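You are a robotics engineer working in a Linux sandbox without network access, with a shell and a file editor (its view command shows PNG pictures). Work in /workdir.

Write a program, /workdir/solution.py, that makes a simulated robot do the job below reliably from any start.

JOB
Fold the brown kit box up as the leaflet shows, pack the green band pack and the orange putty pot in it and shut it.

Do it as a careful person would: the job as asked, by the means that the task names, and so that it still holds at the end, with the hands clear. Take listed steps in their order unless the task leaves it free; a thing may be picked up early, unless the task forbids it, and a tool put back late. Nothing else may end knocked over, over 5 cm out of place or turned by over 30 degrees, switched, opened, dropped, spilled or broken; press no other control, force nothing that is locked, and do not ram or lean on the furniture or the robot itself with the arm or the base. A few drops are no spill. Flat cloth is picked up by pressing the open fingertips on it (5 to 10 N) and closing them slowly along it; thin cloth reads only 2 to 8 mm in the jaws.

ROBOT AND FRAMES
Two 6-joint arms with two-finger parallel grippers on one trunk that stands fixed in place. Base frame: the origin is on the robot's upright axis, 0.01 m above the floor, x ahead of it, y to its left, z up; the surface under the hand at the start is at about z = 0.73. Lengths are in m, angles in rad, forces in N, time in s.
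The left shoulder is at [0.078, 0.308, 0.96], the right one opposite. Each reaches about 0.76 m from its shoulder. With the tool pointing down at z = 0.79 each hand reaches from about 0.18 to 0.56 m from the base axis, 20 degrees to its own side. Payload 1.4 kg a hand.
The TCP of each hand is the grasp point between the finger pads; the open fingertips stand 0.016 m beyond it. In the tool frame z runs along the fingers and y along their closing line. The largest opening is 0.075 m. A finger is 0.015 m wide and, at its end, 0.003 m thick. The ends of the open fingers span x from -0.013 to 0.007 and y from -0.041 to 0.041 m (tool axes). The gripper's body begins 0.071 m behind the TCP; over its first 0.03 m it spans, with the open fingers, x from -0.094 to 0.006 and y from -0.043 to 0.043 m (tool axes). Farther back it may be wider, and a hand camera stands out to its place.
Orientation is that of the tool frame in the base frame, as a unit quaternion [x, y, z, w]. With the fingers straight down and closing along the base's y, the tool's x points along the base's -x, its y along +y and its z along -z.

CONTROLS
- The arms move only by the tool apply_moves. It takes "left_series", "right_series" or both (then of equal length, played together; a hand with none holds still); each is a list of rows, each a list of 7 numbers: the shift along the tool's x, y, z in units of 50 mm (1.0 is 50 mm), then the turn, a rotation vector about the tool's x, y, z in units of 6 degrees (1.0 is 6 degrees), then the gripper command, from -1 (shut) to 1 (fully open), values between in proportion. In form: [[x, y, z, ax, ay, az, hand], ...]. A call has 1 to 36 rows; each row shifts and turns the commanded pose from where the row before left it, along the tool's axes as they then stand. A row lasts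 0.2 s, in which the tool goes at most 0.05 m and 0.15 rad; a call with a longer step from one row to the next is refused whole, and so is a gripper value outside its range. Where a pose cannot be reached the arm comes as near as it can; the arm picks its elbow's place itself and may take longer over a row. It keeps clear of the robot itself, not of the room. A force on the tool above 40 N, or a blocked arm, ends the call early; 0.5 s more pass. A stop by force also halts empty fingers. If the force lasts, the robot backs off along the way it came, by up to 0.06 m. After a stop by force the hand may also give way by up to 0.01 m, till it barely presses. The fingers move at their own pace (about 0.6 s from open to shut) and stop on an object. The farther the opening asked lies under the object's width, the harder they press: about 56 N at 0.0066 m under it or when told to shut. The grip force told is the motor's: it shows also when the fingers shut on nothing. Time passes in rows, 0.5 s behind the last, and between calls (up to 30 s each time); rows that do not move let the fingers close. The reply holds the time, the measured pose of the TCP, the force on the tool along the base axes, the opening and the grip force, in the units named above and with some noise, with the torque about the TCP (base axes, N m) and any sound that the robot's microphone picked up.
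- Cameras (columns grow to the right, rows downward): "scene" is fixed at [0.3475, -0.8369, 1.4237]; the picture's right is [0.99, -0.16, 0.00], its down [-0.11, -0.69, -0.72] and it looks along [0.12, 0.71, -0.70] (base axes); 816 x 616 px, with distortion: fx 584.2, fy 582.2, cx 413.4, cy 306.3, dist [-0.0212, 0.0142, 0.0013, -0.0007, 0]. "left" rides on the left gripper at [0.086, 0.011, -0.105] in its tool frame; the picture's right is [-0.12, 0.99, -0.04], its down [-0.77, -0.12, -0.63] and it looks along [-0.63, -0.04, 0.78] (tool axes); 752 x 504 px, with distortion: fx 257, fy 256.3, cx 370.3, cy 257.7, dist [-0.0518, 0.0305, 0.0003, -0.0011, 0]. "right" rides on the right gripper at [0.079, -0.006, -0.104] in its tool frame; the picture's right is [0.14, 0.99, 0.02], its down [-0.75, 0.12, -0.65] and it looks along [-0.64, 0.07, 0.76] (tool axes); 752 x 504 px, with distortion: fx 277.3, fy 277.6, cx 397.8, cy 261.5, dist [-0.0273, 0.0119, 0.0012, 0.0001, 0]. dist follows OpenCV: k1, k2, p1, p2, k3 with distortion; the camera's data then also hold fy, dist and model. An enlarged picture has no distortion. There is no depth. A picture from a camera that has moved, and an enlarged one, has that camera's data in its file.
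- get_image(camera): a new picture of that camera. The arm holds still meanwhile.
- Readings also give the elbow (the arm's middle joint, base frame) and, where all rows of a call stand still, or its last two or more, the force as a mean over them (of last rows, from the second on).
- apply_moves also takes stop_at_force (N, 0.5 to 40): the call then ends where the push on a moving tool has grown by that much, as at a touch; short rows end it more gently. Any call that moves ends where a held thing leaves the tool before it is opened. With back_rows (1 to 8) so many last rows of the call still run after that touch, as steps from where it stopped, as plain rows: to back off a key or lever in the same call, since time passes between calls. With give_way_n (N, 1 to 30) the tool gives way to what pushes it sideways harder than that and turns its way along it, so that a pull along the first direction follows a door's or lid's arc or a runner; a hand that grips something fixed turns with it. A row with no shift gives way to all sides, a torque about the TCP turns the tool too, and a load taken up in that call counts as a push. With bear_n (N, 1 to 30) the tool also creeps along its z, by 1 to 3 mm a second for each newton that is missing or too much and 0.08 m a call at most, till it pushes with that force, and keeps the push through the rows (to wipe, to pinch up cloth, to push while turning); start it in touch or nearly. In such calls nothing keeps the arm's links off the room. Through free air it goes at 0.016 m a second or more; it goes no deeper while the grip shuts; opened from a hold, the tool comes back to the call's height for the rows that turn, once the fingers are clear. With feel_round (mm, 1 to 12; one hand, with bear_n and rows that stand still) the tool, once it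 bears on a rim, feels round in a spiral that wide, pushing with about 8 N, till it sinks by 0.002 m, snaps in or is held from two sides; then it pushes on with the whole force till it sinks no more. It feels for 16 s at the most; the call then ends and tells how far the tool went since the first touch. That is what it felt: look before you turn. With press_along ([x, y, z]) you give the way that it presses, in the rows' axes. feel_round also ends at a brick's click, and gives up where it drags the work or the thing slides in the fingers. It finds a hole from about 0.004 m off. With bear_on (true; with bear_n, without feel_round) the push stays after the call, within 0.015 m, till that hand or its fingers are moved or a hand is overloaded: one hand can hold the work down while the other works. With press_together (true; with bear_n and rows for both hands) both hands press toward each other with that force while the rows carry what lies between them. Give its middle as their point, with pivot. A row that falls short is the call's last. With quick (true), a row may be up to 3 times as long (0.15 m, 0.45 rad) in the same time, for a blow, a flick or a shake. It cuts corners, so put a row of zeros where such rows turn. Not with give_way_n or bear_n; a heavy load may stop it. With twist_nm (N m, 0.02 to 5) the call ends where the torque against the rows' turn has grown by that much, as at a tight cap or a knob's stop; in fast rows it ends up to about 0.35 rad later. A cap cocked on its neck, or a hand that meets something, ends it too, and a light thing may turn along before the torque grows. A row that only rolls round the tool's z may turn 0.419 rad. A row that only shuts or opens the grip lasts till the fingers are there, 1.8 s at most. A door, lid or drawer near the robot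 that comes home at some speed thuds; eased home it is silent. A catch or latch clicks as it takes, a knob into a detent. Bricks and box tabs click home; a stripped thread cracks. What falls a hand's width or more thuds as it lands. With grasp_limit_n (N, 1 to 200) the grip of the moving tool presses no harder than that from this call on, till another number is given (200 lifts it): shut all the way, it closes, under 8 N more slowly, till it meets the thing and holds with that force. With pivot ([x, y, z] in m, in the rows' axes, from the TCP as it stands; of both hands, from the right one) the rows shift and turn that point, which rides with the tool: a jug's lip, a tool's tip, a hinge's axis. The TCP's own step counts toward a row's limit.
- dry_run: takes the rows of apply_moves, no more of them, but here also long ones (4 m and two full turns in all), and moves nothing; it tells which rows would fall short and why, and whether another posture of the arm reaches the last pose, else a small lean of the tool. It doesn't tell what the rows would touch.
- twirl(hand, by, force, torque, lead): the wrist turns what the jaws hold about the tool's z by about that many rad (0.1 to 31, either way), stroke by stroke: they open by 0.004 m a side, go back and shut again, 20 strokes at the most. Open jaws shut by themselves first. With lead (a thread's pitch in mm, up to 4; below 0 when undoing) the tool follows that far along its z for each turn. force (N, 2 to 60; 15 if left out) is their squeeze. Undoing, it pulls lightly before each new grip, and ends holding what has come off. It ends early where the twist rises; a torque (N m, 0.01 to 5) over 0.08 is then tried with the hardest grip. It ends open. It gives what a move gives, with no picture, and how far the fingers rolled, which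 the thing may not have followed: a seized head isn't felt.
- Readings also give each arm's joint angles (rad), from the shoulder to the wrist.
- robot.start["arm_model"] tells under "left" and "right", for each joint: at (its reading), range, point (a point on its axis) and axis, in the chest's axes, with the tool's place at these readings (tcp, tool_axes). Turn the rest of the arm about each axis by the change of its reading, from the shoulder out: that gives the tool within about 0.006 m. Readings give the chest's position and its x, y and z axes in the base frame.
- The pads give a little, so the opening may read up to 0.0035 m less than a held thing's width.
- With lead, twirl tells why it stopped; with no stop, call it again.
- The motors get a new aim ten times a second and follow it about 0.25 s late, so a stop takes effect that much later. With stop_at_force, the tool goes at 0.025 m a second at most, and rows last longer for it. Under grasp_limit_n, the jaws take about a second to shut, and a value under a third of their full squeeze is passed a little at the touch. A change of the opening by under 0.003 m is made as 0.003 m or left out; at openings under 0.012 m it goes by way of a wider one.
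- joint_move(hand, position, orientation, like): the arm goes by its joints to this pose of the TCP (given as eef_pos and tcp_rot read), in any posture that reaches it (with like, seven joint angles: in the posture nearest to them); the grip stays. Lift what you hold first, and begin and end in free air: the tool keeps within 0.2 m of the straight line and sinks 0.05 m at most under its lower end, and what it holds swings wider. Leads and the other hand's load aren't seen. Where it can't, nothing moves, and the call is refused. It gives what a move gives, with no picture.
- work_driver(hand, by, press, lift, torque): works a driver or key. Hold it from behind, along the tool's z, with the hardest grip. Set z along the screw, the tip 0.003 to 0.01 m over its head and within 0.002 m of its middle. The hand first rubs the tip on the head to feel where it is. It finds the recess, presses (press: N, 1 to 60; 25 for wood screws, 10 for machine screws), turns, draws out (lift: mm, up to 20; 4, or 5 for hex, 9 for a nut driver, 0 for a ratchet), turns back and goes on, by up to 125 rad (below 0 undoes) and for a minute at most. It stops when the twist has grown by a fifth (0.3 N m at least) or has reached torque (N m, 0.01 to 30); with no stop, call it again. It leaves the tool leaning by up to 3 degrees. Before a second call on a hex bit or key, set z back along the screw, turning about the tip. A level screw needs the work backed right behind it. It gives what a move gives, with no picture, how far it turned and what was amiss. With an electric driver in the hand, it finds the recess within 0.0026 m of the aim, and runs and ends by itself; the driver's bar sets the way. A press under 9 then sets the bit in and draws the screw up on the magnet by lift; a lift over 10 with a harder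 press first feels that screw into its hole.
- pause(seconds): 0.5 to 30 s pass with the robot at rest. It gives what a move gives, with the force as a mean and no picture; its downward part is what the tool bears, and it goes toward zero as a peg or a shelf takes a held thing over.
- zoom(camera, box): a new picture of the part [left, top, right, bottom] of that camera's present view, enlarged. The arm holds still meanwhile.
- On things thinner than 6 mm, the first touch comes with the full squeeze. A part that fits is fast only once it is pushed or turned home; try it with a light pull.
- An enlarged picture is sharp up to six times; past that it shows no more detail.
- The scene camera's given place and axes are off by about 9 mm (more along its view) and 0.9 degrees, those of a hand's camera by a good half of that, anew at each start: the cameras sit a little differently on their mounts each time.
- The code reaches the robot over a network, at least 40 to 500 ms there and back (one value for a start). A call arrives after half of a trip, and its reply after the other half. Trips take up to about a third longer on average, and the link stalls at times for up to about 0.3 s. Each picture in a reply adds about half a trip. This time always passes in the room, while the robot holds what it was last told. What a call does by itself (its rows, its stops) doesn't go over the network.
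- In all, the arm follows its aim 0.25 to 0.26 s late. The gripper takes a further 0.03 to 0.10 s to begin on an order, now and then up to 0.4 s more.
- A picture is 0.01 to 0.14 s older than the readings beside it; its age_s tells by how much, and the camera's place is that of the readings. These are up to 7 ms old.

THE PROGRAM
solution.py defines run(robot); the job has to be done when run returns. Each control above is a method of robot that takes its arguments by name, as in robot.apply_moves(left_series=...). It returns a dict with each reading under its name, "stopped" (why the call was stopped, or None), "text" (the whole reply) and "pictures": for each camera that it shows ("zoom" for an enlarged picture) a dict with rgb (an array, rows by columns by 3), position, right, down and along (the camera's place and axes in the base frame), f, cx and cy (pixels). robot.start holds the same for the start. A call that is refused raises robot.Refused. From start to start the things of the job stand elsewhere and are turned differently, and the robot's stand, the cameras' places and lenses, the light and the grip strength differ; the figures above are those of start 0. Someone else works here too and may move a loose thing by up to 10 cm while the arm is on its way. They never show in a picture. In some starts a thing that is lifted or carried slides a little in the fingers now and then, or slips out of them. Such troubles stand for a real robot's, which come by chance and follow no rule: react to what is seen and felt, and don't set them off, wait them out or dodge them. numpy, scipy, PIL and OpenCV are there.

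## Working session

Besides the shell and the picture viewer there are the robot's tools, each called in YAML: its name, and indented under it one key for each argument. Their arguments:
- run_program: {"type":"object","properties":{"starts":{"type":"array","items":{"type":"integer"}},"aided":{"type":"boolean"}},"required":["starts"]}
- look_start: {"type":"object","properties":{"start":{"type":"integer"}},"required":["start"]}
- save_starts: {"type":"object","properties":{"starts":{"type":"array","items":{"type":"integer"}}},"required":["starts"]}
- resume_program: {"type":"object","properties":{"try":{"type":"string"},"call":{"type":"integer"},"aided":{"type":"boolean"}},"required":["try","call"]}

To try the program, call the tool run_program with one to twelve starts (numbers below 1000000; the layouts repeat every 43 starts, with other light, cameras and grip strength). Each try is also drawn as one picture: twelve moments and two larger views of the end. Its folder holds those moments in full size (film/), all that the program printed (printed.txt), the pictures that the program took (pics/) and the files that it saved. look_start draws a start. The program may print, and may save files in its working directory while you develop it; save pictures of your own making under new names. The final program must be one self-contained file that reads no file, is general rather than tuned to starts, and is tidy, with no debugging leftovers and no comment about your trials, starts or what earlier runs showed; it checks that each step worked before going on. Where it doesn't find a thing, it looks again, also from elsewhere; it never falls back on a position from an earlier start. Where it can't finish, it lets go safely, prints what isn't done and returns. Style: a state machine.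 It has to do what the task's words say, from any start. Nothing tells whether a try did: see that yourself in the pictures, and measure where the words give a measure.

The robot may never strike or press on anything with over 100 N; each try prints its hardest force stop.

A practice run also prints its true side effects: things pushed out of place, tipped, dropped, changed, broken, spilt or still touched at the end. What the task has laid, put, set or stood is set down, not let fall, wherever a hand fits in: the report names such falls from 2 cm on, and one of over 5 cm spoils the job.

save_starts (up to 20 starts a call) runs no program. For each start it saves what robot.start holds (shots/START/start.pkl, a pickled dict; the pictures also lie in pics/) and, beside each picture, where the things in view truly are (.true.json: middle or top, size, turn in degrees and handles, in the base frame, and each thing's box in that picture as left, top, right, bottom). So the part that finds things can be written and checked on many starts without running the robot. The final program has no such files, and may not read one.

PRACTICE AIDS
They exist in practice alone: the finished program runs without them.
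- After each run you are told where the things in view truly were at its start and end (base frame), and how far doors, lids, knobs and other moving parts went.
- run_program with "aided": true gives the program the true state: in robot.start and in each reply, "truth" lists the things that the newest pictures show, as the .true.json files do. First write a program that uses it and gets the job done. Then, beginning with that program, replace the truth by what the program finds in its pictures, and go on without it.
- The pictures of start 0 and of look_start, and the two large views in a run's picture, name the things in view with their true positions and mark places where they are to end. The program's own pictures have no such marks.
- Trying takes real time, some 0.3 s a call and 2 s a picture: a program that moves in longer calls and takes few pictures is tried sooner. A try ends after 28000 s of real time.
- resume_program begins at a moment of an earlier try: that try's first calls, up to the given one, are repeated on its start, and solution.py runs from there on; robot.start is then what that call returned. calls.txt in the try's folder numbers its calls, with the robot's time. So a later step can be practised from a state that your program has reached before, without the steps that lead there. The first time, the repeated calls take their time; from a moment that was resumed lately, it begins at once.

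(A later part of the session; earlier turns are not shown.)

```bash
cd /workdir && cat src/k_job.py
```

```text
# ----------------------------------------------------------------------------
# The job, as a state machine
# ----------------------------------------------------------------------------

SIDES = ("near", "far")
EARS = ("far back ear", "near back ear", "far front ear", "near front ear")
HINGE = [(0,), (180,)]
RAISING = [(0, 0, 0), (5, 20, 15), (10, 42, 20), (30, 43, 20), (65, 44, 20), (90, 50, 22)]
LIFTED, SHUT_ANGLE = 9, 175
NEAREST = 0.285

# Where the box should stand for a step (x, distance from the instruments, yaw), a spot beside
# the card that must be free for a fingertip, and how to vary the stand; lengths in mm.
NEARBY = np.array([(0, 0, 0), (0, 0, -10), (0, 0, 10), (25, 0, 0), (-25, 0, 0), (0, 35, 0), (0, -35, 0),
                   (-25, 0, -18), (25, 0, 18)])
AFAR = np.array([(0, 0, 0), (0, 100, 0), (-25, -60, 0), (0, 170, 0), (0, 100, 25), (0, 170, -25), (0, 230, 0)])
Place = collections.namedtuple("Place", "x distance yaw spot variations", defaults=[(0, 0), NEARBY])
WALL_PLACE = Place(395, 245, -6, (0, 200))
LID_PLACE = Place(385, 175, 3, (0, -315))
PACK_PLACE = Place(385, 175, 3, variations=AFAR)
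SHUT_PLACE = Place(385, 232, 3)

# The angle at which a crease should rest, below which it is folded again, and below which it
# is of no use; the furthest that it can be folded; where the box is held; and where it stands.
Crease = collections.namedtuple("Crease", "rest good least furthest hold place")
CREASES = {
    "near": Crease(91, 79, 66, 153, ON_FLOOR, Place(405, 250, 8, (-153, 0))),
    "far": Crease(91, 79, 66, 153, ON_FLOOR, Place(385, 250, 5, (153, -30))),
    "far back ear": Crease(92, 87, 78, 160, ANYWHERE, WALL_PLACE),
    "near back ear": Crease(92, 87, 78, 160, ANYWHERE, WALL_PLACE),
    "far front ear": Crease(78, 68, 58, 155, ANYWHERE, WALL_PLACE),
    "near front ear": Crease(78, 68, 58, 155, ANYWHERE, WALL_PLACE),
    "far wing": Crease(97, 91, 84, 172, ON_LID, Place(370, 115, 0, (142, -230))),
    "near wing": Crease(97, 91, 84, 172, ON_LID, Place(395, 115, 6, (-142, -230))),
    "flap": Crease(66, 56, 45, 150, ON_LID, Place(390, 115, 4, (0, -343))),
}


class Defeat(Exception):
    """The job cannot be finished."""


class Job(Packer):
    """Each state makes one step, or finds its part done, and gives the next state."""

    def __init__(self, robot):
        super().__init__(robot)
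        self.tries, self.covered = collections.Counter(), []

    @property
    def walls(self):
        """The sides by which the box can be gripped."""
        return [side for side in SIDES if self.belief.angles[side] > 60]

    def run(self):
        state, upset = self.survey, False
        try:
            while state:
                try:
                    if upset:
                        self.recover()
                    upset = False
                    state = state()
                    checkpoint(self, state)
                except (Trouble, self.robot.Refused) as trouble:
                    log('TROUBLE', trouble)
                    upset = True
                    self.count(state.__name__, 10, trouble)
        except Defeat as defeat:
            print("Not done: %s, and all that follows it (%s)." % (state.__doc__.lower().rstrip("."), defeat))
        self.withdraw()

    def count(self, what, most, complaint):
        """Counts a try at something, and gives the number of earlier ones."""
        self.tries[what] += 1
        if self.tries[what] > most:
            raise Defeat(complaint)
        return self.tries[what] - 1

    def let_go(self):
        """Frees and lifts the working hand and then the holding one; a carried item is kept."""
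        holding, self.hold = self.hold and self.hold.hand, None
        for hand in sorted(HANDS, key=lambda name: name == holding):
            gap = SHUT if self.carrying(hand) else min(self.gap(hand) + 0.015, OPEN)
            rise = self.table + 0.11 - apply(self.pose(hand), TIP)[2]
            if rise > 0:
                with contextlib.suppress(Trouble):
                    self.move(hand, [self.pose(hand), gap, gap, shifted(self.pose(hand), rise * Z)], 0.015)
        if self.taken and not self.carrying(self.taken.hand):
            self.taken.item.fallen, self.taken = True, None

    def withdraw(self):
        """Gets the hands clear; a carried item is set down first, if it can be where it was taken."""
        quietly = contextlib.suppress(Trouble, self.robot.Refused)
        self.let_go()
        take = self.taken
        if take:
            with quietly:
                self.carry(take.pose(0.05))
            with quietly:
                pose = self.aim(take.hand)
                self.set_down(shifted(pose, apply(take.pose(0) - pose, TIP) * Z), take.gap, 0.05)
        for hand in HANDS:
            with quietly:
                self.park(hand)

    def recover(self):
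        """After a step has gone wrong: gets clear and sees anew where the box is and how it is folded."""
        self.let_go()
        self.rehearsed = []
        if self.map and not self.taken:
            for hand in HANDS:
                with contextlib.suppress(Trouble):
                    self.park(hand)
            self.belief.loosen_box(8 * MM, 3)
            if self.tries["fold", COVER]:
                self.inspect_lid()
            else:
                self.inspect(self.expected)

    def inspect(self, folds):
        """Looks at the box with each hand's camera in turn."""
        frames = panel_frames(self.belief.angles)
        target = np.mean([0 * Z] + [apply(frames[name], PANELS[name].hinge) for name in folds], 0) * [1, 1, 0]
        self.lift_off()
        turn = CHANCE.uniform(-25, 25)
        views = [self.peer(hand, apply(self.belief.box, target), turn) for hand in HANDS]
        self.take_in(views, folds, True)
        for item in self.loose:
            self.sight(item, views)

    def inspect_lid(self):
        """Sees how far the lid is shut, with the hands clear of wherever it may stand."""
        swing = [apply(self.belief.box @ panel_frame(name, {**self.belief.angles, "back": back, "lid": lid}), PANELS[name].outline)
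                 for name in COVER for back, lid in ((40, 20), (50, 40), (65, 55), (88, 65), (90, 90))]
        for hand in HANDS:
            self.park(hand)
        views, turn = [self.picture("scene")], CHANCE.uniform(-25, 25)
        self.obstacles["lid"] = np.vstack(swing)
        try:
            for hand in HANDS:
                with contextlib.suppress(NoRoom):
                    views.append(self.peer(hand, self.belief.box[:3, 3], turn))
        finally:
            del self.obstacles["lid"]
        self.take_in(views, ANY_COVER)

    def crowding(self, stand, spot):
        """By how much, at this stand, the card lacks free table, and a spot beside it."""
        belief = self.belief
        rim = np.vstack([a + (np.roll(a, 1, 0) - a) * share for a in outlines(belief.angles) for share in (0, 0.33, 0.67)])
        rim, pose = rim[rim[:, 2] < 0.025], belief.box_at(stand)
        spot = apply(pose, [(*spot, 0)] * np.array(MM))
        return np.maximum([6 * MM - self.map.clearance(apply(pose, rim)).min(),
                           -self.map.clearance(apply(blend(belief.box, pose, 0.5), rim)).min() / 2,
                           0.1 - self.map.support(pose[:3, 3]),
                           18 * MM - self.map.clearance(spot).min(), 14 * MM - self.map.support(spot).min()], 0)

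    def stands(self, place):
        """Free stands for the box near a place; first the present one, if it is nearly as good."""
        def misfit(stand, wish):
            distance = self.map.before_fence(stand * (1, 1, 0))
            return np.r_[((stand[0] / MM, distance / MM, stand[2]) - wish) / (20, 20, 7),
                         self.crowding(stand, place.spot) / (5 * MM)]

        for number, wish in enumerate(place[:3] + place.variations):
            ideal = np.array([wish[0] * MM, self.map.before_fence(wish[0] * MM * X) - wish[1] * MM, wish[2]])
            best = min((least_squares(misfit, ideal + offset, x_scale=(0.02, 0.02, 7), diff_step=0.01, args=(wish,))
                        for offset in block((-0.02, 0.02), (-0.02, 0.02), (-8, 8))), key=lambda result: result.cost)
            if number == 0 and (misfit(self.belief.stand, wish) ** 2).sum() / 2 < best.cost + 1.5:
                yield self.belief.stand
            yield best.x

    def perform(self, place, step):
        """Makes a step, after sliding the box to where the hands have room for it."""
        belief, rehearsals = self.belief, []
        for stand in self.stands(place) if self.walls else [belief.stand]:
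            rehearsals.append(Rehearsal(self, stand, step))
            log('stand', (stand * [1000, 1000, 1]).round(), round(rehearsals[-1].room * 1000, 1), round(self.crowding(stand, place.spot).max() * 1000))
            if rehearsals[-1].room > (4 * rehearsals[-1].elsewhere - 0.7 * len(rehearsals)) * MM:
                break
        best = max(rehearsals, key=lambda rehearsal: rehearsal.room - 2.5 * MM * rehearsal.elsewhere)
        if best.room < TIGHT:
            raise NoRoom("the hands have no room for the next step")
        if best.elsewhere:
            self.shift(self.walls, best.stand)
        self.rehearsed = best.plans if (np.abs(belief.stand - best.stand) < (8 * MM, 8 * MM, 2.5)).all() else []
        return step(self)

    def wanting(self, names):
        """Those of these creases that have to be folded further."""
        return [name for name in names if self.belief.angles[name]
                < (CREASES[name].good if self.tries["fold", name] < 2 else CREASES[name].least)]

    def next_stroke(self, name):
        """Lifts a flat panel off the table, or folds it so far that it springs back to its rest."""
        crease = CREASES[name]
        peak = min(ELASTIC + crease.rest / self.keep, crease.furthest)
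        if name in EARS:
            return lambda hands: hands.tuck(name, BEHIND_WALL if self.clicked else crease.hold, peak)
        if self.belief.angles[name] > LIFTED:
            return lambda hands: hands.push((name,), HINGE, crease.hold, peak, 7.5 if name in SIDES else 6)
        force = (9 if name in SIDES else 8) + self.tries["lift", name]
        return lambda hands: hands.prise((name,), HINGE, crease.hold, force)

    def crease(self, name):
        """Makes the next stroke on a crease, and learns how much of a fold the card keeps."""
        crease, belief = CREASES[name], self.belief
        reached = self.perform(crease.place, self.next_stroke(name))
        if belief.doubt(name) > 4 and (reached or belief.angles[name] <= LIFTED):
            self.inspect({name: ANY_ANGLE})
        if reached is None:
            self.count(("lift", name), 5, "the %s panel does not lift" % name)
            return
        self.count(("fold", name), 5, "the %s panel does not stay folded" % name)
        if belief.angles[name] > 0.6 * crease.rest and reached > 90:
            self.keep = np.clip(belief.angles[name] / (reached - ELASTIC), 0.4, 0.8)

    def survey(self):
        """Finding the box."""
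        belief = self.belief
        if locate_box(belief, [self.overview(), *map(self.picture, HANDS)], np.arange(0, 360, 4), {}) < 0.6:
            for hand in HANDS:
                self.travel(hand, forward(hand, PARKED[hand] * CHANCE.uniform(0.3, 1, 6)), OPEN)
            raise Trouble("no flat box is to be seen")
        sides = apply(belief.box, np.vstack(outlines({})))[:, 1]
        self.obstacles = {"left": block((0, 1), (sides.max(), 1), (0, self.table + 0.125)),
                          "right": block((0.2, 1), (-1, sides.min()), (0, self.table + 0.07))}
        views = self.calibrate("right") + self.calibrate("left")
        self.park("left")
        views.append(self.overview())
        fit_box(belief, views[-1:])
        self.map = TableMap(belief, views)
        self.obstacles = dict(self.map.pieces)
        for item in self.items:
            self.sight(item, views)
        self.covered = cloth_on_flap(belief, views)
        log('covered', len(self.covered))
        return self.sides

    def bring_out(self):
        """Sliding the blank out to where both hands have room."""
        def unease(stand):
            return self.crowding(stand, CREASES["far"].place.spot).sum() - stand[0] / 5

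        stands = [self.belief.stand + distance * heading(bearing)
                  for distance in np.arange(30, 91, 10) * MM for bearing in range(-45, 46, 15)]
        self.tries["drag"] += 1
        with contextlib.suppress(NoRoom):
            self.drag(min(stands, key=unease))
        return self.sides

    def uncover(self):
        """Drawing the blank from under a cloth."""
        belief = self.belief
        distance = min(0.06, self.map.before_fence(belief.box[:3, 3]) - 0.205)

        def ease(stand):
            room = Rehearsal(self, belief.stand, lambda hands: hands.draw_out(self.walls, self.covered, stand)).room
            log('draw', stand * 1000, room * 1000, self.crowding(stand, (0, 0)) * 1000)
            return min(room, ENOUGH) - self.crowding(stand, (0, 0)).sum() / 2

        stands = [belief.stand + distance * heading(belief.yaw + bearing) for bearing in (90, 75, 105, 120)]
        with contextlib.suppress(NoRoom):
            self.draw_out(self.walls, self.covered, max(stands, key=ease))
        self.tries["draw"] += 1
        self.covered = cloth_on_flap(belief, [self.peer("right", apply(belief.box, PANELS["flap"].hinge))])
        log('covered', len(self.covered))
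        return self.sides

    def sides(self):
        """Folding the sides up."""
        def ease(side):
            room = Rehearsal(self, self.belief.stand, self.next_stroke(side)).room
            return min(room, ENOUGH) - self.crowding(self.belief.stand, CREASES[side].place.spot).sum() / 2

        if not self.walls and self.belief.stand[0] < NEAREST and len(self.covered) < 8 and self.tries["drag"] < 3:
            return self.bring_out
        if self.walls and len(self.covered) >= (8, 20, np.inf)[self.tries["draw"]]:
            return self.uncover
        order = sorted(SIDES, key=self.belief.angles.get, reverse=True)
        if self.belief.angles[order[0]] <= LIFTED:
            order.sort(key=ease, reverse=True)
        return self.fold_all(order, self.sides, self.ears)

    def fold_all(self, names, this, following):
        wanting = self.wanting(names)
        if wanting:
            self.crease(wanting[0])
        return this if wanting else following

    def ears(self):
        """Turning the ears in."""
        if not self.wanting(EARS):
            self.inspect({})
        return self.fold_all(EARS, self.ears, self.front)

    def front(self):
        """Rolling the front wall over till its tabs click."""
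        if self.clicked:
            self.note_tabs()
            return self.back_ears
        behind, angles = ((-65, 65), (-65, 0)), self.belief.angles
        rolled = sum(angles[name] for name in FRONT)
        height = apply(panel_frame("inner", angles), PANELS["inner"].spot(PANELS["inner"].length))[2]
        if rolled > 245:
            self.count(("press", FRONT), 3, "the tabs do not click")
            self.perform(WALL_PLACE, Hands.press_home)
        elif rolled > 120:
            self.count(("unroll", FRONT), 5, "the front wall does not open again")
            self.perform(WALL_PLACE, lambda hands: hands.unroll(behind))
        elif height < 9 * MM:
            force = 8 + self.count(("lift", FRONT), 6, "the front wall does not lift") / 2
            self.perform(WALL_PLACE, lambda hands: hands.prise(FRONT, RAISING, behind, force, 70))
        elif height > 38 * MM and angles["front"] < 30 and self.tries["hoist"] < self.tries["roll", FRONT]:
            self.tries["hoist"] += 1
            self.perform(WALL_PLACE, lambda hands: hands.push(FRONT[:1], HINGE, behind, 86, 4.5, Hoist))
        elif rolled < (35 if self.tries["fold", FRONT] > 1 else 56):
            self.count(("fold", FRONT), 6, "the front wall does not stay up")
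            self.perform(WALL_PLACE, lambda hands: hands.push(FRONT, RAISING, behind, 140, 6))
        else:
            self.count(("roll", FRONT), 7, "the tabs do not click")
            self.perform(WALL_PLACE, lambda hands: hands.roll(((-65, 65), (-200, 0))))
        return self.front

    def back_ears(self):
        """Turning in a back ear that has been pushed out again."""
        self.inspect({})
        for ear in EARS[:2]:
            if self.belief.angles[ear] < 85 and self.tries["fold", ear] < 4:
                with contextlib.suppress(NoRoom):
                    self.crease(ear)
        return self.wings

    def wings(self):
        """Creasing the lid's wings and flap."""
        return self.fold_all(["far wing", "near wing", "flap"], self.wings, self.back)

    def back(self):
        """Raising the back wall and the lid."""
        if self.belief.angles["back"] > 22:
            return self.pack
        if self.belief.angles["lid"] + self.belief.angles["back"] < 10:
            earlier = self.count(("lift", LID), 5, "the lid does not lift")
            spots = (-45, 45), (20, 50)
            self.perform(LID_PLACE, lambda hands: hands.prise(LID, HINGE, spots, 7 + earlier / 2, 40 + 2 * earlier))
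        else:
            self.count(("fold", LID), 4, "the back wall does not stay up")
            self.perform(LID_PLACE, Hands.raise_back)
        return self.back

    def pack(self):
        """Packing the band pack and the putty pot."""
        if self.taken:
            self.put()
        for item in self.loose:
            item.fallen &= self.tries["pack"] < 6
            self.seek(item)
        if not self.loose:
            return self.shut
        self.count("take", 12, "the %s cannot be taken" % self.loose[0].name)
        steps = [functools.partial(Packer.fetch, item=item) for item in self.loose]
        if steps[1:]:
            steps.sort(key=lambda step: Rehearsal(self, self.belief.stand, step).strain)
        self.perform(PACK_PLACE, steps[0])
        return self.pack

    def shut(self):
        """Shutting the lid."""
        self.locked = tuple(ROLLED) + EARS
        if self.belief.angles["back"] + self.belief.angles["lid"] < 51 and self.tries["fold", LID] < 3:
            self.tries["fold", LID] += 1
            self.perform(LID_PLACE, Hands.raise_back)
            return self.shut
        self.count(("fold", COVER), 6, "the lid does not stay shut")
        self.perform(SHUT_PLACE, Hands.shut_lid)
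        return self.check

    def check(self):
        """Seeing that the lid stays shut."""
        self.inspect_lid()
        return None if self.belief.angles["back"] + self.belief.angles["lid"] > SHUT_ANGLE else self.shut


def run(robot):
    Job(robot).run()
```

```bash
cd /workdir && cat src/h_skills.py | head -420
```

```text
# ----------------------------------------------------------------------------
# Handling card
# ----------------------------------------------------------------------------

PITCH = (-38, 38)
SIGNS = (1, -1)
ON_FLOOR = (-65, 65), (-65, 65)
ON_LID = (-65, 65), (-230, -160)
ANYWHERE = (-76, 76), (-200, 170)
BEHIND_WALL = (-65, 65), (-200, 40)
ELASTIC = 11.5
EARS_BENT_BACK = -12
ANY_COVER = {"back": (8, 22, 36, 50, 64, 78, 89), "lid": (16, 31, 46, 61, 76, 90)}
ROLLING = [(74, 40, 15), (84, 48, 20), (88, 50, 42), (88, 45, 82), (90, 55, 125)]
UNROLLED = {"front": (13, 27, 41, 54), "rim": (24,), "inner": (15, 35, 55, 73)}
LET_GO = {"front": (27, 41, 54, 88), "rim": (35, 75), "inner": (20, 45, 68, 104)}


def off_line(stroke, hold):
    """The cost of the turning moment that a stroke's first push has about the holding fingers."""
    return abs((hold.spot - stroke.base.spot(0, stroke.along)) @ stroke.base.axis) * 0.025 * stroke.pushes


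class Hands(Rig):
    """The ways in which the robot handles the box."""

    keep = 0.64

    def __init__(self, robot):
        super().__init__(robot)
        self.rehearsed = []

    def choose(self, *search):
        if self.rehearsed:
            log('planned', *self.rehearsed[0])
            return self.rehearsed.pop(0)
        room, plans = roomiest(*search)
        if room < TIGHT:
            raise NoRoom("the hands have no room for the next step")
        return plans

    def families(self, kind, given, choices, bounds, boxes=None):
        """The families of plans of a kind: one for each combination of the choices."""
        boxes = [self.belief.box] if boxes is None else boxes

        @functools.lru_cache
        def spaces(hand, touching):
            return [self.space(hand, touching, True, box) for box in boxes]

        def stands(plan):
            return ((space, *stand) for space in spaces(plan.hand, plan.touching) for stand in plan.stands(space.box))

        return [(functools.partial(kind, *given, *choice), bounds, stands) for choice in itertools.product(*choices)]

    def holds(self, area, force, folds, boxes=None):
        """The ways to hold the box down within an area, given in mm, among them the present hold."""
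        area, found = np.array(area) * MM, []
        for hand in HANDS:
            way = area.mean(1) - apply(inverse(self.belief.box), SHOULDER[hand])[:2]
            bearing = bearing_of(way)
            lean = -unit(way) * np.interp(np.linalg.norm(way), (0.42, 0.65), (0, 30))
            bounds = [*area, (bearing - 120, bearing + 120), *((mid - 35, mid + 35) for mid in lean)]
            found += self.families(Hold, (hand, force, folds), [], bounds, boxes)
        if self.hold and (np.abs(self.hold.spot[:2] - area.mean(1)) < np.ptp(area, axis=1) / 2 + MM).all():
            self.hold.cost, self.hold.force, self.hold.folds = 0, force, folds
            found += self.families(lambda: self.hold, (), [], [])
        return found

    def home_in(self, hand, place):
        """Brings a hand to a place that is given relative to the box, and looks till it is there."""
        for _ in range(3):
            pose, gap = place(self.belief.box)
            self.travel(hand, pose, gap)
            self.look(hand)
            if np.linalg.norm(apply(place(self.belief.box)[0], TIP) - apply(pose, TIP)) < 6 * MM:
                return
        raise Trouble("the hand does not find its place over the box")

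    def take_places(self, strokes, area, force, folds=()):
        """Chooses a stroke, holds the box down for it and brings the other hand over its start."""
        stroke, hold = self.choose(strokes, self.holds(area, force, folds), off_line)
        if hold is not self.hold:
            self.lift_off()
            self.hold_down(hold)
        self.home_in(stroke.hand, stroke.hover)
        return stroke

    def hold_down(self, hold):
        hand = hold.hand
        self.park(OTHER[hand])
        self.home_in(hand, hold.hover)
        self.land(hand, self.belief.box @ hold.local)
        self.felt_height(hand, hold.tip, hold.height, 11 * MM)
        self.hold, hold.pose = hold, self.belief.box @ hold.local
        self.move(hand, [self.brace(0 * Z)], 0.01)
        self.where(hand)
        self.belief.loosen_box(3 * MM, 1)

    def brace(self, push):
        """The holding hand's command against a push that is given in the box's frame."""
        hold = self.hold
        force = -0.7 * self.belief.box[:3, :3] @ (push * [1, 1, 0]) - hold.force * Z
        return pressing(hold.hand, hold.pose, force, hold.tip)

    def lift_off(self):
        if self.hold:
            hold, self.hold = self.hold, None
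            pose = self.pose(hold.hand)
            self.move(hold.hand, [pose, hold.gap, hold.gap, shifted(pose, (hold.rise + 0.01) * Z)], 0.015)
            self.belief.loosen_box(4 * MM, 1.5)

    def lower(self, stroke):
        """Brings the fingers down beside the card."""
        hand, box = stroke.hand, self.belief.box
        trim = self.settle(hand, stroke.hover(box)[0])
        self.move(hand, [shifted(stroke.hover(box, up)[0], trim) for up in (0.03, 0)], 0.015, stop_at_force=GUARD)
        log('lowered', round(self.lag(hand)[2] * 1000))
        if self.lag(hand)[2] > 10 * MM:
            raise Trouble("the fingers came down on the card")

    def work(self, stroke, stages, step=0.012):
        """Runs a stroke through these angles and forces, with the holding hand bracing against it."""
        box, rows = self.belief.box, []
        for angle, force in stages:
            rows.append({stroke.hand: stroke.command(box, angle, force),
                         self.hold.hand: self.brace(stroke.station(angle)[3] * force)})
        self.move_together(rows, step)

    def drive(self, stroke, angle, goal, force):
        """Takes a stroke on to the goal, pushing harder as long as the finger falls behind."""
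        hand, most = stroke.hand, 2.5 * force + 1
        for _ in range(int((goal - angle) / 6) + 6):
            aim = min(angle + 16, goal)
            self.work(stroke, [((angle + aim) / 2, force), (aim, force)])
            angle, miss = stroke.progress(self.belief.box, self.pose(hand), self.gap(hand), aim)
            log('drive', round(aim), round(angle), round(force, 1), round(miss * 1000))
            ang(self,hand)
            if angle > goal - 3 or miss > 0.4 * stroke.radius:
                break
            force = np.clip(force + 150 * stroke.radius * np.radians(aim - angle), 0, most)
        return min(angle, goal), force

    def ease_off(self, stroke, angle, force, rest):
        """Lets the crease set, follows the card back to where it rests, and lifts the hand."""
        self.call("pause", seconds=4)
        self.where(stroke.hand)
        ang(self,stroke.hand)
        self.work(stroke, [(angle + (rest - angle) * share, min(force, 3) * (1 - share))
                           for share in np.linspace(0.1, 1, 7)], 0.02)
        self.move(stroke.hand, [stroke.clear(self.belief.box, rest, 10 * MM, up) for up in (0, stroke.lift)], 0.02)
        self.belief.loosen_box(4 * MM, 2)

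    def rests(self, peaks):
        """Where creases come to rest after being folded to these angles."""
        return {name: max(angle - ELASTIC, 0) * self.keep for name, angle in peaks.items()}

    def pushes(self, kind, stages, hinges, keys, depth=0.0):
        panel = PANELS[hinges[-1]]
        edge = [(p - panel.hinge) @ panel.axis for p in panel.outline
                if (p - panel.hinge) @ panel.outward > panel.length - MM]
        along = (-0.015, 0.015) if "front" in hinges else (min(edge) + 18 * MM, max(edge) - 18 * MM)
        return self.families(kind, (stages, hinges, keys, depth), [HANDS, SIGNS], [PITCH, along, (0.055 if hinges == LID else AJAR, OPEN)])

    def prise(self, hinges, keys, spots, force, peak=42):
        stages = [(angle, force) for angle in np.linspace(0, peak, 7)]
        stroke = self.take_places(self.pushes(Prise, stages[::6], hinges, keys), spots, 18 if hinges == LID else 24)
        hand, belief = stroke.hand, self.belief
        self.land(hand, stroke.hover(belief.box, 0)[0])
        tip = stroke.tip(stroke.gap)
        self.felt_height(hand, tip, -HALF_CARD)
        inward = -stroke.base.outward
        for back, push in ((7 * MM, 0), (2 * MM, 1.5), (-PLAY, 3), (-PLAY, 6), (-PLAY, force + 1)):
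            pose = stroke.clear(belief.box, 0, back)[0]
            self.move_together([{hand: pressing(hand, pose, belief.box[:3, :3] @ (push * inward - 0.6 * force * Z), tip),
                                 OTHER[hand]: self.brace(push * inward)}], 0.01)
        self.where(hand)
        self.expected = stroke.angles(peak * 0.36)
        self.work(stroke, stages[:3], 0.008)
        self.work(stroke, stages[3:], 0.02)
        reached, _ = stroke.progress(belief.box, self.pose(hand), self.gap(hand), peak + 36)
        self.expected = self.rests(stroke.angles(reached))
        self.ease_off(stroke, *stages[-1], peak * 0.36)
        self.look(hand)

    def push(self, hinges, keys, spots, peak, force, kind=Push):
        belief = self.belief
        start = sum(belief.angles[name] for name in hinges)
        panel = PANELS[hinges[-1]]
        depth = apply(panel_frame(hinges[-1], belief.angles), panel.spot(panel.length))[2] - 2 * MM
        stages = [(start, force), (max(start, 90), 4), (peak, 4)]
        stroke = self.take_places(self.pushes(kind, stages, hinges, keys, depth), spots, 24, folds_at(hinges, keys, peak))
        self.lower(stroke)
        self.expected = self.rests(stroke.angles(peak))
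        self.expected.update({name: EARS_BENT_BACK for name in stroke.touching if name.endswith(" ear")})
        if start < 60:
            self.work(stroke, [(angle, np.interp(angle, (25, 60), (force, force * 0.6)))
                               for angle in np.linspace(start, 60, 8)])
        self.where(stroke.hand)
        ang(self,stroke.hand)
        angle, force = self.drive(stroke, max(start, 60), peak, force * 0.45)
        self.ease_off(stroke, angle, force, sum(self.rests(stroke.angles(angle)).values()))
        self.look(stroke.hand)
        return angle

    def tuck(self, ear, spots, peak):
        belief, side = self.belief, PANELS[ear].parent
        start = belief.angles[ear]
        stages = [(start, 1), (max(start, 45), 2), (95, 1.5), (peak, 1.5)]
        strokes = self.families(Tuck, (stages, ear, belief.angles[side]), [HANDS],
                                [(-30, 25), (-9, -2), (-20, 30), (AJAR, OPEN)])
        stroke = self.take_places(strokes, spots, 18)
        self.lower(stroke)
        self.expected = {ear: ANY_ANGLE}
        if start < 50:
            self.work(stroke, [(angle, 1.5) for angle in np.linspace(start, 50, 8)], 0.012)
        self.where(stroke.hand)
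        ang(self,stroke.hand)
        angle, force = self.drive(stroke, max(start, 50), peak, 1.2)
        self.ease_off(stroke, angle, force, self.rests({ear: angle})[ear])
        belief.expect(side, min(belief.angles[side], 81), 6)
        self.look(*HANDS)
        return angle

    def roll(self, spots):
        """Rolls the inner wall over the ears, and keeps it there till its tabs have clicked."""
        belief = self.belief
        clasp, chock = self.choose(
            self.families(Clasp, ("left",), [SIGNS], [(-20, 20), (-0.025, 0.025)]),
            self.families(Chock, ("right", 15), [], [(-0.065, 0.065), (-180, 180), (-35, 35), (-45, -10)]))
        now = np.array([belief.angles[name] for name in FRONT])
        taut = np.minimum(now / self.keep + ELASTIC, ROLLING[-1])
        keys = [now, taut] + [np.maximum(taut, key) for key in ROLLING if (key > taut).any()]
        given = [(sum(now), 1), (150, 3), (185, 3), (270, 0)], keys, clasp.hand, clasp.flip, clasp.pitch, clasp.along
        stroke = self.take_places(self.families(Roll, given, [], [(-16, -8)]), spots, 18)
        self.lower(stroke)
        before = belief.angles
        try:
            self.roll_over(stroke, sum(now), np.clip(sum(taut), 150, 185))
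            self.move_together([{clasp.hand: (clasp.pose(belief.box), 0.012), chock.hand: self.brace(0 * Z)}],
                               0.008, grasp_limit_n=35)
            self.pinch(clasp)
            self.clinch(clasp, chock)
        finally:
            for name in ROLLED:
                belief.expect(name, before[name], 4)
            self.note_tabs()
        self.look(*HANDS)

    def note_tabs(self):
        """After a click the front of the box is finished; without one the wall may have sprung open."""
        self.expected = {} if self.clicked else LET_GO
        if self.clicked:
            self.locked = tuple(ROLLED)
            for name in ROLLED:
                self.belief.expect(name, {"rim": 81, "inner": 99}.get(name, 89.5), 0.5)

    def roll_over(self, stroke, start, taut):
        """Takes the inner wall down between the sides; where it jams on the ears, it eases off and tries harder."""
        hand, box = stroke.hand, self.belief.box
        self.work(stroke, [(angle, np.interp(angle, (start, taut), (1, 3))) for angle in np.linspace(start, taut, 9)])
        self.where(hand)
        fine(self,hand,*ROLLED)
        for most in (14, 18, 22, 25):
            angle, force = taut, 3.5
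            while angle < 240 and force < most:
                aim = angle + 12
                self.work(stroke, [(aim, force)], 0.008)
                angle, miss = stroke.progress(box, shifted(self.pose(hand), 0.35 * MM * force * Z), self.gap(hand), aim)
                log('drive', round(aim), round(angle), round(force, 1), round(miss * 1000))
                ang(self,hand)
                if miss > 16 * MM:
                    raise Trouble("the finger has slipped off the inner wall")
                force = max(force + 0.3 * (aim - angle - 3), 1)
            fine(self,hand,*ROLLED)
            if angle >= 240:
                return
            self.work(stroke, [(angle, 3), (170, 1), (155, 0), (155, 0)], 0.008)
            self.where(hand)
            taut = 150
        raise Trouble("the inner wall jams")

    def unroll(self, spots):
        """Opens a half-rolled wall, which would drag the ears along if it were raised as it is."""
        now = [self.belief.angles[name] for name in FRONT]
        stroke = self.take_places(self.families(Unroll, (now,), [HANDS, SIGNS], [PITCH, (-0.015, 0.015)]), spots, 20)
        self.lower(stroke)
        self.expected = UNROLLED
        self.work(stroke, stroke.stages)
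        self.call("pause", seconds=4)
        fine(self,stroke.hand,*ROLLED)
        self.move(stroke.hand, [stroke.clear(self.belief.box, 4, -0.02, up) for up in (0.025, 0.08)], 0.015)
        self.belief.loosen_box(4 * MM, 2)
        self.look(stroke.hand)

    def pinch(self, clasp):
        hand = clasp.hand
        for name, value in ROLLED.items():
            self.belief.expect(name, value, 2)
        self.move(hand, [SHUT, SHUT, SHUT], grasp_limit_n=35)
        self.where(hand)
        fine(self,hand,*ROLLED)
        if not 4 * MM < self.gap(hand) < 21 * MM or np.linalg.norm(self.lag(hand)) > 18 * MM:
            raise Trouble("the jaws do not hold the rolled wall")

    def bear_down(self, hand, pose, forces):
        self.move(hand, [pressing(hand, shifted(pose, -0.2 * MM * force * Z), -force * Z) for force in forces], 0.008)

    def come_over(self, plan):
        """Brings a hand over its place while the other one hides much of the box."""
        self.travel(plan.hand, *plan.hover(self.belief.box))
        with contextlib.suppress(Unseen):
            self.look(plan.hand)

    def presses(self, hands):
        return self.families(Press, (), [hands], [(-0.06, 0.06), (-180, 180), (-30, 30), (-10, 20)])

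    def wedging(self, chock, push, down):
        """The command that pushes at the inner wall: from the floor, or without a downward force from just above it."""
        hand, box = chock.hand, self.belief.box
        ahead = min(apply(inverse(box) @ self.pose(hand), chock.tip)[1] - chock.spot[1], 16 * MM) + 2 * MM
        pose = box @ shifted(chock.local, (0, ahead, 0 if down else 6 * MM))
        return pressing(hand, pose, push * box[:3, 1] - down * Z, chock.tip)

    def seat(self, clasp, chock):
        """Pushes the foot of the inner wall home against the pinching hand, treads on the floor behind it and lets go."""
        hand, pose = clasp.hand, self.pose(clasp.hand)
        foot = apply(inverse(pose) @ self.belief.box, chock.spot)

        def shove(most, down=0):
            for push in np.arange(most, 0, -1.5):
                goal = {chock.hand: self.wedging(chock, push, down),
                        hand: pressing(hand, pose, -push * self.belief.box[:3, 1], foot)}
                if not self.would_meet([goal], 0.008):
                    break
                log('would meet', push)
            self.move_together([goal], 0.008)
            self.where(*HANDS)

        for most in (2, 5, 9, 12, 15, 6, 15):
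            shove(most)
            if most > 8 and self.gap(hand) < 10.3 * MM:
                break
        fine(self,hand,*FRONT)
        for most, down in ((6, 0), (6, 5), (6, chock.force), (3, chock.force)):
            shove(most, down)
        self.move(hand, [pose, 0.013, 0.013, clasp.gap, clasp.gap, shifted(pose, 0.055 * Z)], 0.02)
        self.belief.loosen_box(4 * MM, 2)

    def unchock(self, chock):
        pose = self.pose(chock.hand)
        clear = shifted(pose, -8 * MM * self.belief.box[:3, 1])
        self.move(chock.hand, [pose, shifted(clear, 8 * MM * Z), shifted(clear, chock.rise * Z)], 0.008)
        self.where(chock.hand)

    def chock_wall(self, clasp, chock, retries=2):
        """Hands the pinched wall over to the chock; after an upset it begins anew, if the jaws still hold the wall."""
        try:
            self.come_over(chock)
            self.land(chock.hand, self.belief.box @ chock.local)
            self.seat(clasp, chock)
        except Trouble:
            if not retries or self.opening[clasp.hand] > SHUT:
                raise
            log('RETRY chock')
            self.move_together([{hand: self.pose(hand) for hand in HANDS}], 0.008)
            self.unchock(chock)
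            self.belief.loosen_box(5 * MM, 2)
            self.pinch(clasp)
            self.chock_wall(clasp, chock, retries - 1)

    def clinch(self, clasp, chock):
        """One hand keeps the foot of the inner wall in while the other presses the tabs into their slots."""
        belief, hand, other = self.belief, clasp.hand, chock.hand
        self.lift_off()
        self.chock_wall(clasp, chock)
        for again in range(3):
            if again:
                self.come_over(clasp)
                self.move(hand, [clasp.hover(belief.box, up) for up in (0.04, 0)], 0.01)
                self.pinch(clasp)
                self.seat(clasp, chock)
            press, _ = self.choose(self.presses([hand] * 2), self.families(Still, (other, self.pose(other), chock.gap), [], []))
            self.come_over(press)
            fine(self,hand,*FRONT)
            pose = self.land(hand, belief.box @ press.local)
            self.bear_down(hand, pose, (6, 12, 20, press.force))
            self.where(hand, other)
            fine(self,hand,*FRONT)
            for push, down in ((6, 1), (9, 0), (9, 5), (1, 5), (5, chock.force)):
                if not self.clicked:
                    self.move(other, [self.wedging(chock, push, down)], 0.008)
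                    fine(self,hand,*FRONT)
            self.move(hand, [pose, press.hover(belief.box)], 0.012)
            belief.loosen_box(5 * MM, 2)
            if self.clicked:
                break
        self.unchock(chock)

    def press_home(self):
        """Presses on a rolled wall whose tabs stand in their slots but have not clicked."""
        press, = self.choose(self.presses(HANDS))
        hand, belief = press.hand, self.belief
        self.lift_off()
        self.park(OTHER[hand])
        self.home_in(hand, press.hover)
        pose = self.land(hand, belief.box @ press.local)
        try:
            self.bear_down(hand, pose, (6, 12, 20, press.force, 15, press.force + 2))
            self.move(hand, [pose, press.hover(belief.box)], 0.012)
        finally:
            self.note_tabs()
        self.look(hand)

    def pokes(self, keys, hand, gap=SHUT):
        return self.families(Poke, (keys, gap, hand), [(-1, -1)], [PITCH, (-0.03, 0.03), (-0.7, 0.7)])

    def follow(self, poke, first, last, step=0.015):
        self.move(poke.hand, [poke.command(self.belief.box, *stage) for stage in poke.leg(first, last)], step)
```

```bash
cd /workdir && awk -F'[# ]' '$2>=500 && $2<=553' runs/095_start97/log.txt | cut -c1-230; cat exp/sab.py
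```

```text
#500 drive 162 159 3.5 1
#501 drive 171 167 3.5 2
#502 drive 179 175 3.8 3
#503 drive 187 185 4.1 4
#504 drive 197 194 3.8 1
#505 drive 206 203 3.8 1
#506 drive 215 212 3.8 1
#507 drive 224 220 3.8 2
#508 drive 232 225 4.1 2
#509 drive 237 234 5.3 1
#510 drive 246 242 5.3 1
#511 A front=89 rim=55 inner=100 near=87 far=87 nfe=89 ffe=89
#513 t1065.8 left tip [ 8.5 75.6 28.4] lag [ 6.  -2.4 -3.4] F [ 9.6 -6.5  0.5] gap 8.5 34.3 tilt [-4.3  1.8]
#514 A front=90 rim=61 inner=119 near=88 far=88 nfe=90 ffe=90
#518 fit r 0.62 [392. -94.] -7 d [-3. -1. -5.] -1 tilt1 rim=56/61
#521 t1078.3 right tip [-41.1  56.4  10.2] lag [3.1 1.9 4.5] F [-1.3 -4.   6.4] gap 12.8 0.1 tilt [-13.5 -40.7]
#522 t1079.6 left tip [15.  71.9 31.1] lag [-2.2  7.4 -0.2] F [ 3.6 -2.3  0.4] gap 8.4 33.6 tilt [-4.2  1. ]
#522 t1079.6 right tip [-41.6  62.3  15.9] lag [ 0.7 -0.9 -2.1] F [ 1.3  0.  -3.5] gap 13.0 0.1 tilt [-13.3 -40.9]
#523 t1081.0 left tip [14.7 72.  30.7] lag [-7.6 26.9 -3.8] F [-4.   9.7  0.3] gap 8.4 33.7 tilt [-4.2  1. ]
#523 t1081.0 right tip [-42.2  66.3  16.1] lag [ -1.2 -10.  -10.1] F [-0.9 -7.4 -0.7] gap 12.6 0.2 tilt [-13.2 -40.9]
#524 t1082.7 left tip [15.2 70.8 30.1] lag [-13.3  51.1 -11.2] F [-0.8 11.7 -0.9] gap 8.6 34.6 tilt [-4.2  1.5]
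#524 t1082.7 right tip [-41.9  69.7  15.9] lag [ -2.2 -19.5 -21.8] F [ -2.3 -14.    2.6] gap 12.4 0.0 tilt [-13.  -40.7]
#525 A front=90 rim=60 inner=119
#526 t1084.4 left tip [15.1 74.4 30.6] lag [-8.8 35.7 -5.5] F [-5.3 12.  -1. ] gap 8.6 34.9 tilt [-4.2  0.8]
#526 t1084.4 right tip [-42.   72.1  16.4] lag [ -1.4 -13.5 -12.8] F [ -1.2 -11.2   1.9] gap 12.5 0.0 tilt [-13.3 -40.8]
#527 t1086.0 left tip [17.4 76.  29.5] lag [-6.5 37.4 -6.6] F [-4.8 11.7 -5.8] gap 8.6 34.8 tilt [-4.7  0.2]
#527 t1086.0 right tip [-41.3  72.1   9.7] lag [ 3.7 -1.5  2.9] F [ -0.9 -10.3  10.7] gap 12.8 0.0 tilt [-13.6 -40.4]
#528 t1088.1 left tip [18.5 74.5 28.2] lag [-5.3 35.8 -7.9] F [-2.8  9.8 -7.6] gap 8.6 34.6 tilt [-5.   0.4]
#528 t1088.1 right tip [-41.3  68.    4. ] lag [15.9 21.9 27.4] F [ 0.9 -8.7 17.3] gap 12.1 0.1 tilt [-14.1 -39.1]
#529 t1089.5 left tip [18.1 75.8 27.6] lag [-0.7 17.8 -4.7] F [ 6.   2.4 -5.6] gap 8.6 34.2 tilt [-5.1  0.4]
#529 t1089.5 right tip [-41.2  66.9   2.7] lag [19.2 30.8 32.8] F [-0.7 -4.8 18.6] gap 12.0 0.1 tilt [-13.9 -38.8]
#530 roomiest 11.3 9 Hold left [-2. 75.] lean [-15.   5.] x [-0.7 -0.7] Still
#532 fit l 0.70 [399. -93.] -9 d [-1. -6. -1.] 0  
#533 A front=90 rim=60 inner=119
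#539 t1102.5 left tip [-2.3 74.7 55.5] lag [-3.   0.7  4.2] F [-1.3  1.1  7.1] gap 0.0 42.7 tilt [-14.8   4.6]
#540 TEXT None ['heard: click, click']
#540 t1105.4 left tip [-9.9 79.8 42.6] lag [ 37.4 -41.4  27.2] F [ 2.  -1.8 26.5] gap 0.0 42.3 tilt [-13.3   3.6]
#540 t1105.4 right tip [-50.4  63.8   1.8] lag [18.  31.7 32.5] F [ 1.1 -3.1 17.1] gap 12.0 0.2 tilt [-12.6 -39.2]
#541 A front=90 rim=81 inner=99
#543 t1111.2 right tip [-49.4  56.3  30.7] lag [ 1.1  0.6 -1.1] F [ 1.2  1.7 -3.3] gap 12.6 0.1 tilt [-12.9 -39.3]
#545 fit lr 0.67 [398. -93.] -10 d [  3.   5. -20.] -1 tilt5 
#545 CK front t1111
#545 CK back_ears t1111
#546 roomiest 15.9 5 Peer
#549 roomiest 65.3 4 Peer
#552 fit lr 0.06 [ 455. -798.] -44 d [  -1. -703. -187.] -79 tilt68 rim=81/63 inner=99/116
#552 TROUBLE the box does not look as expected
#553 roomiest 13.8 3 Peer
VERB=0
_wm=Rig.would_meet;_cw=Hands.chock_wall;_K=collections.Counter()
def _far(s): return s.items[1].pose is not None and s.items[1].pose[0,3]>0.69 and s.items[1].pose[1,3]>-0.02
def _wm2(s,*a):
    _K['wm']+=1
    if _K['wm']==5 and not _far(s): raise Trouble('sabotage seat')
    return _wm(s,*a)
def _cw2(s,a,c,retries=2):
    _cw(s,a,c,retries)
    if retries==2 and not _far(s):
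        globals()['UNTIL']='wings'
        _K['cw']+=1
        if _K['cw']==1: raise Trouble('sabotage')
Rig.would_meet=_wm2;Hands.chock_wall=_cw2
```

```bash
cd /workdir && ls runs/095_start97/ | head -80; ls runs/095_start97/film; grep -n "Chock" -A22 src/g_strokes.py | head -80; cat tmp/v1.py
```

```text
calls.txt
ck020.pkl
ck047.pkl
ck065.pkl
ck100.pkl
ck137.pkl
ck162.pkl
ck201.pkl
ck231.pkl
ck258.pkl
ck274.pkl
ck281.pkl
ck311.pkl
ck338.pkl
ck441.pkl
ck470.pkl
ck545.pkl
film
film.png
fit010.pkl
fit018.pkl
fit023.pkl
fit032.pkl
fit047.pkl
fit049.pkl
fit065.pkl
fit071.pkl
fit080.pkl
fit100.pkl
fit104.pkl
fit109.pkl
fit113.pkl
fit122.pkl
fit137.pkl
fit139.pkl
fit162.pkl
fit168.pkl
fit173.pkl
fit176.pkl
fit185.pkl
fit201.pkl
fit205.pkl
fit215.pkl
fit231.pkl
fit235.pkl
fit244.pkl
fit258.pkl
fit260.pkl
fit274.pkl
fit281.pkl
fit283.pkl
fit293.pkl
fit311.pkl
fit315.pkl
fit325.pkl
fit338.pkl
fit340.pkl
fit375.pkl
fit389.pkl
fit412.pkl
fit416.pkl
fit421.pkl
fit425.pkl
fit433.pkl
fit441.pkl
fit445.pkl
fit452.pkl
fit470.pkl
fit474.pkl
fit482.pkl
fit518.pkl
fit532.pkl
fit545.pkl
fit552.pkl
fit559.pkl
fit568.pkl
fit575.pkl
fit582.pkl
fit589.pkl
fit598.pkl
00_0s.png
01_49s.png
02_113s.png
03_188s.png
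04_298s.png
05_472s.png
06_687s.png
07_923s.png
08_1137s.png
09_1249s.png
10_1395s.png
11_1520s.png
334:class Chock(Hold):
335-    """Of two parted fingers the lower one stands on the floor, clear of its slots; the upper one meets the inner wall."""
336-
337-    gap = 13 * MM
338-
339-    def __init__(self, hand, force, x, *attitude):
340-        super().__init__(hand, force, (), x, 0.05, *attitude)
341-        rot = self.local[:3, :3]
342-        upward = np.sign(rot[2, 1])
343-        self.tip = lowest_tip(rot, -upward * self.gap / 2)
344-        self.local = tip_pose(self.spot + self.height * Z, rot, self.tip)
345-        fingers = apply(self.local, hand_parts(self.gap)[:2])
346-        self.cost = self.cost / 3 + 3 * max(fingers[..., 1].max() - fingers[:, :4, 1].max(), 0)
347-        self.cost += 0.1 * np.maximum((0.68, 0.5) - upward * rot[1:, 1], 0).sum()
348-
349-    def stands(self, box):
350-        return [(shifted(pose, -5 * MM * box[:3, 1]), gap, ROLLED, *commands) for pose, gap, _, *commands in super().stands(box)]
351-
352-
353-class Press(Hold):
354-    """The flat ends of shut fingers press on the ridge of the rolled wall."""
355-
356-    height = 57.5 * MM
exec(open('/workdir/dev.py').read())
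tile([v.rgb[...,::-1] for f in sys.argv[1:] for v in loadfit('runs/'+f)[1]],2,752)
```

```bash
cd /workdir && rm -f tmp/m.png; python3 tmp/v1.py 095_start97/fit532.pkl 095_start97/fit545.pkl 095_start97/fit552.pkl; sed -n 270,333p src/g_strokes.py
```

```text
    def hover(self, box, up=0.06):
        overhang = min(up, 0.035) / np.tan(np.radians(min(self.side_angle, 90)))
        return self.clear(box, self.stages[0][0], 11 * MM + overhang, up)


class Roll(Push):
    """The inner finger takes the inner wall over and down while the outer one backs the front wall."""

    def __init__(self, stages, keys, hand, flip, pitch, along, lean):
        super().__init__(stages, FRONT, keys, None, hand, flip, pitch, along, None, lean)
        self.tip, self.touching = self.inner_tip, FRONT + FRONT_EARS
        self.berth = np.interp(stages[0][0], (35, 75), (21, 8)) * MM

    def station(self, angle):
        pose = panel_frame("inner", self.angles(angle))
        lean = self.lean * np.interp(angle, (90, 150, 180, 235, 268), (0.5, 1, 1, 0.45, 0))
        across = spin(self.base.axis, lean) @ Y
        radius = np.interp(angle, (100, 150, 215, 250), (29, 39, 39, 30)) * MM
        point = apply(pose, self.base.spot(radius, self.along, -HALF_CARD))
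        point = point + across * np.interp(angle - lean, (150, 200), (FINGER, 0))
        wall = PANELS["front"].hinge[1] + HALF_CARD + np.interp(angle, (90, 150, 200, 250), (50 * MM, 25 * MM, 14 * MM, 3 * MM))
        wall = max(wall, apply(pose, self.base.hinge)[1] + 6 * MM)
        way = spin(self.base.axis, np.clip(min(self.angles(angle)["front"] + 100, 180), angle - 30, 1.5 * angle - 45)) @ Z
        return point, self.attitude(lean), np.clip((wall - point[1]) / across[1], 13 * MM, OPEN), way


class Unroll(Stroke):
    """Shut fingers push a half-rolled wall open by its edge and press it flat; the keys' numbers stand for angles."""

    touching, gap = FRONT + FRONT_EARS, SHUT

    def __init__(self, now, hand, flip, pitch, along):
        super().__init__(list(enumerate((1, 2, 3, 3, 7))), "inner", hand, flip, pitch, along)
        self.keys, self.tip = np.array([now, (now[0] / 2, *now[1:]), (0, *now[1:]), (0, 10, 40), (0, 0, 0)]), self.outer_tip

    def angles(self, number):
        return {name: np.interp(number, range(5), key) for name, key in zip(FRONT, self.keys.T)}

    def station(self, number):
        edge = apply(panel_frame("inner", self.angles(number)), self.base.spot(self.base.length, self.along, HALF_CARD))
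        way = spin(X, np.interp(number, (2, 3, 4), (0, -25, -90))) @ Y
        return edge - 14 * MM * np.cross(X, way) - 2 * FINGER * way[1] * Y, self.upright, SHUT, way


class Clasp(Stroke):
    """The jaws pinch the rolled wall together."""

    gap = 0.03

    def __init__(self, hand, flip, pitch, along):
        super().__init__((), "inner", hand, flip, pitch, along)
        self.touching, self.pitch = FRONT + FRONT_EARS, pitch

    def pose(self, box, up=0.0):
        return box @ tip_pose((self.along, 78 * MM, 32 * MM + up), self.attitude(-1))

    def hover(self, box, up=0.055):
        return self.pose(box, up), self.gap

    def stands(self, box):
        return [(self.pose(box, up), 0.02, ROLLED) for up in (0, 0.04)]
```

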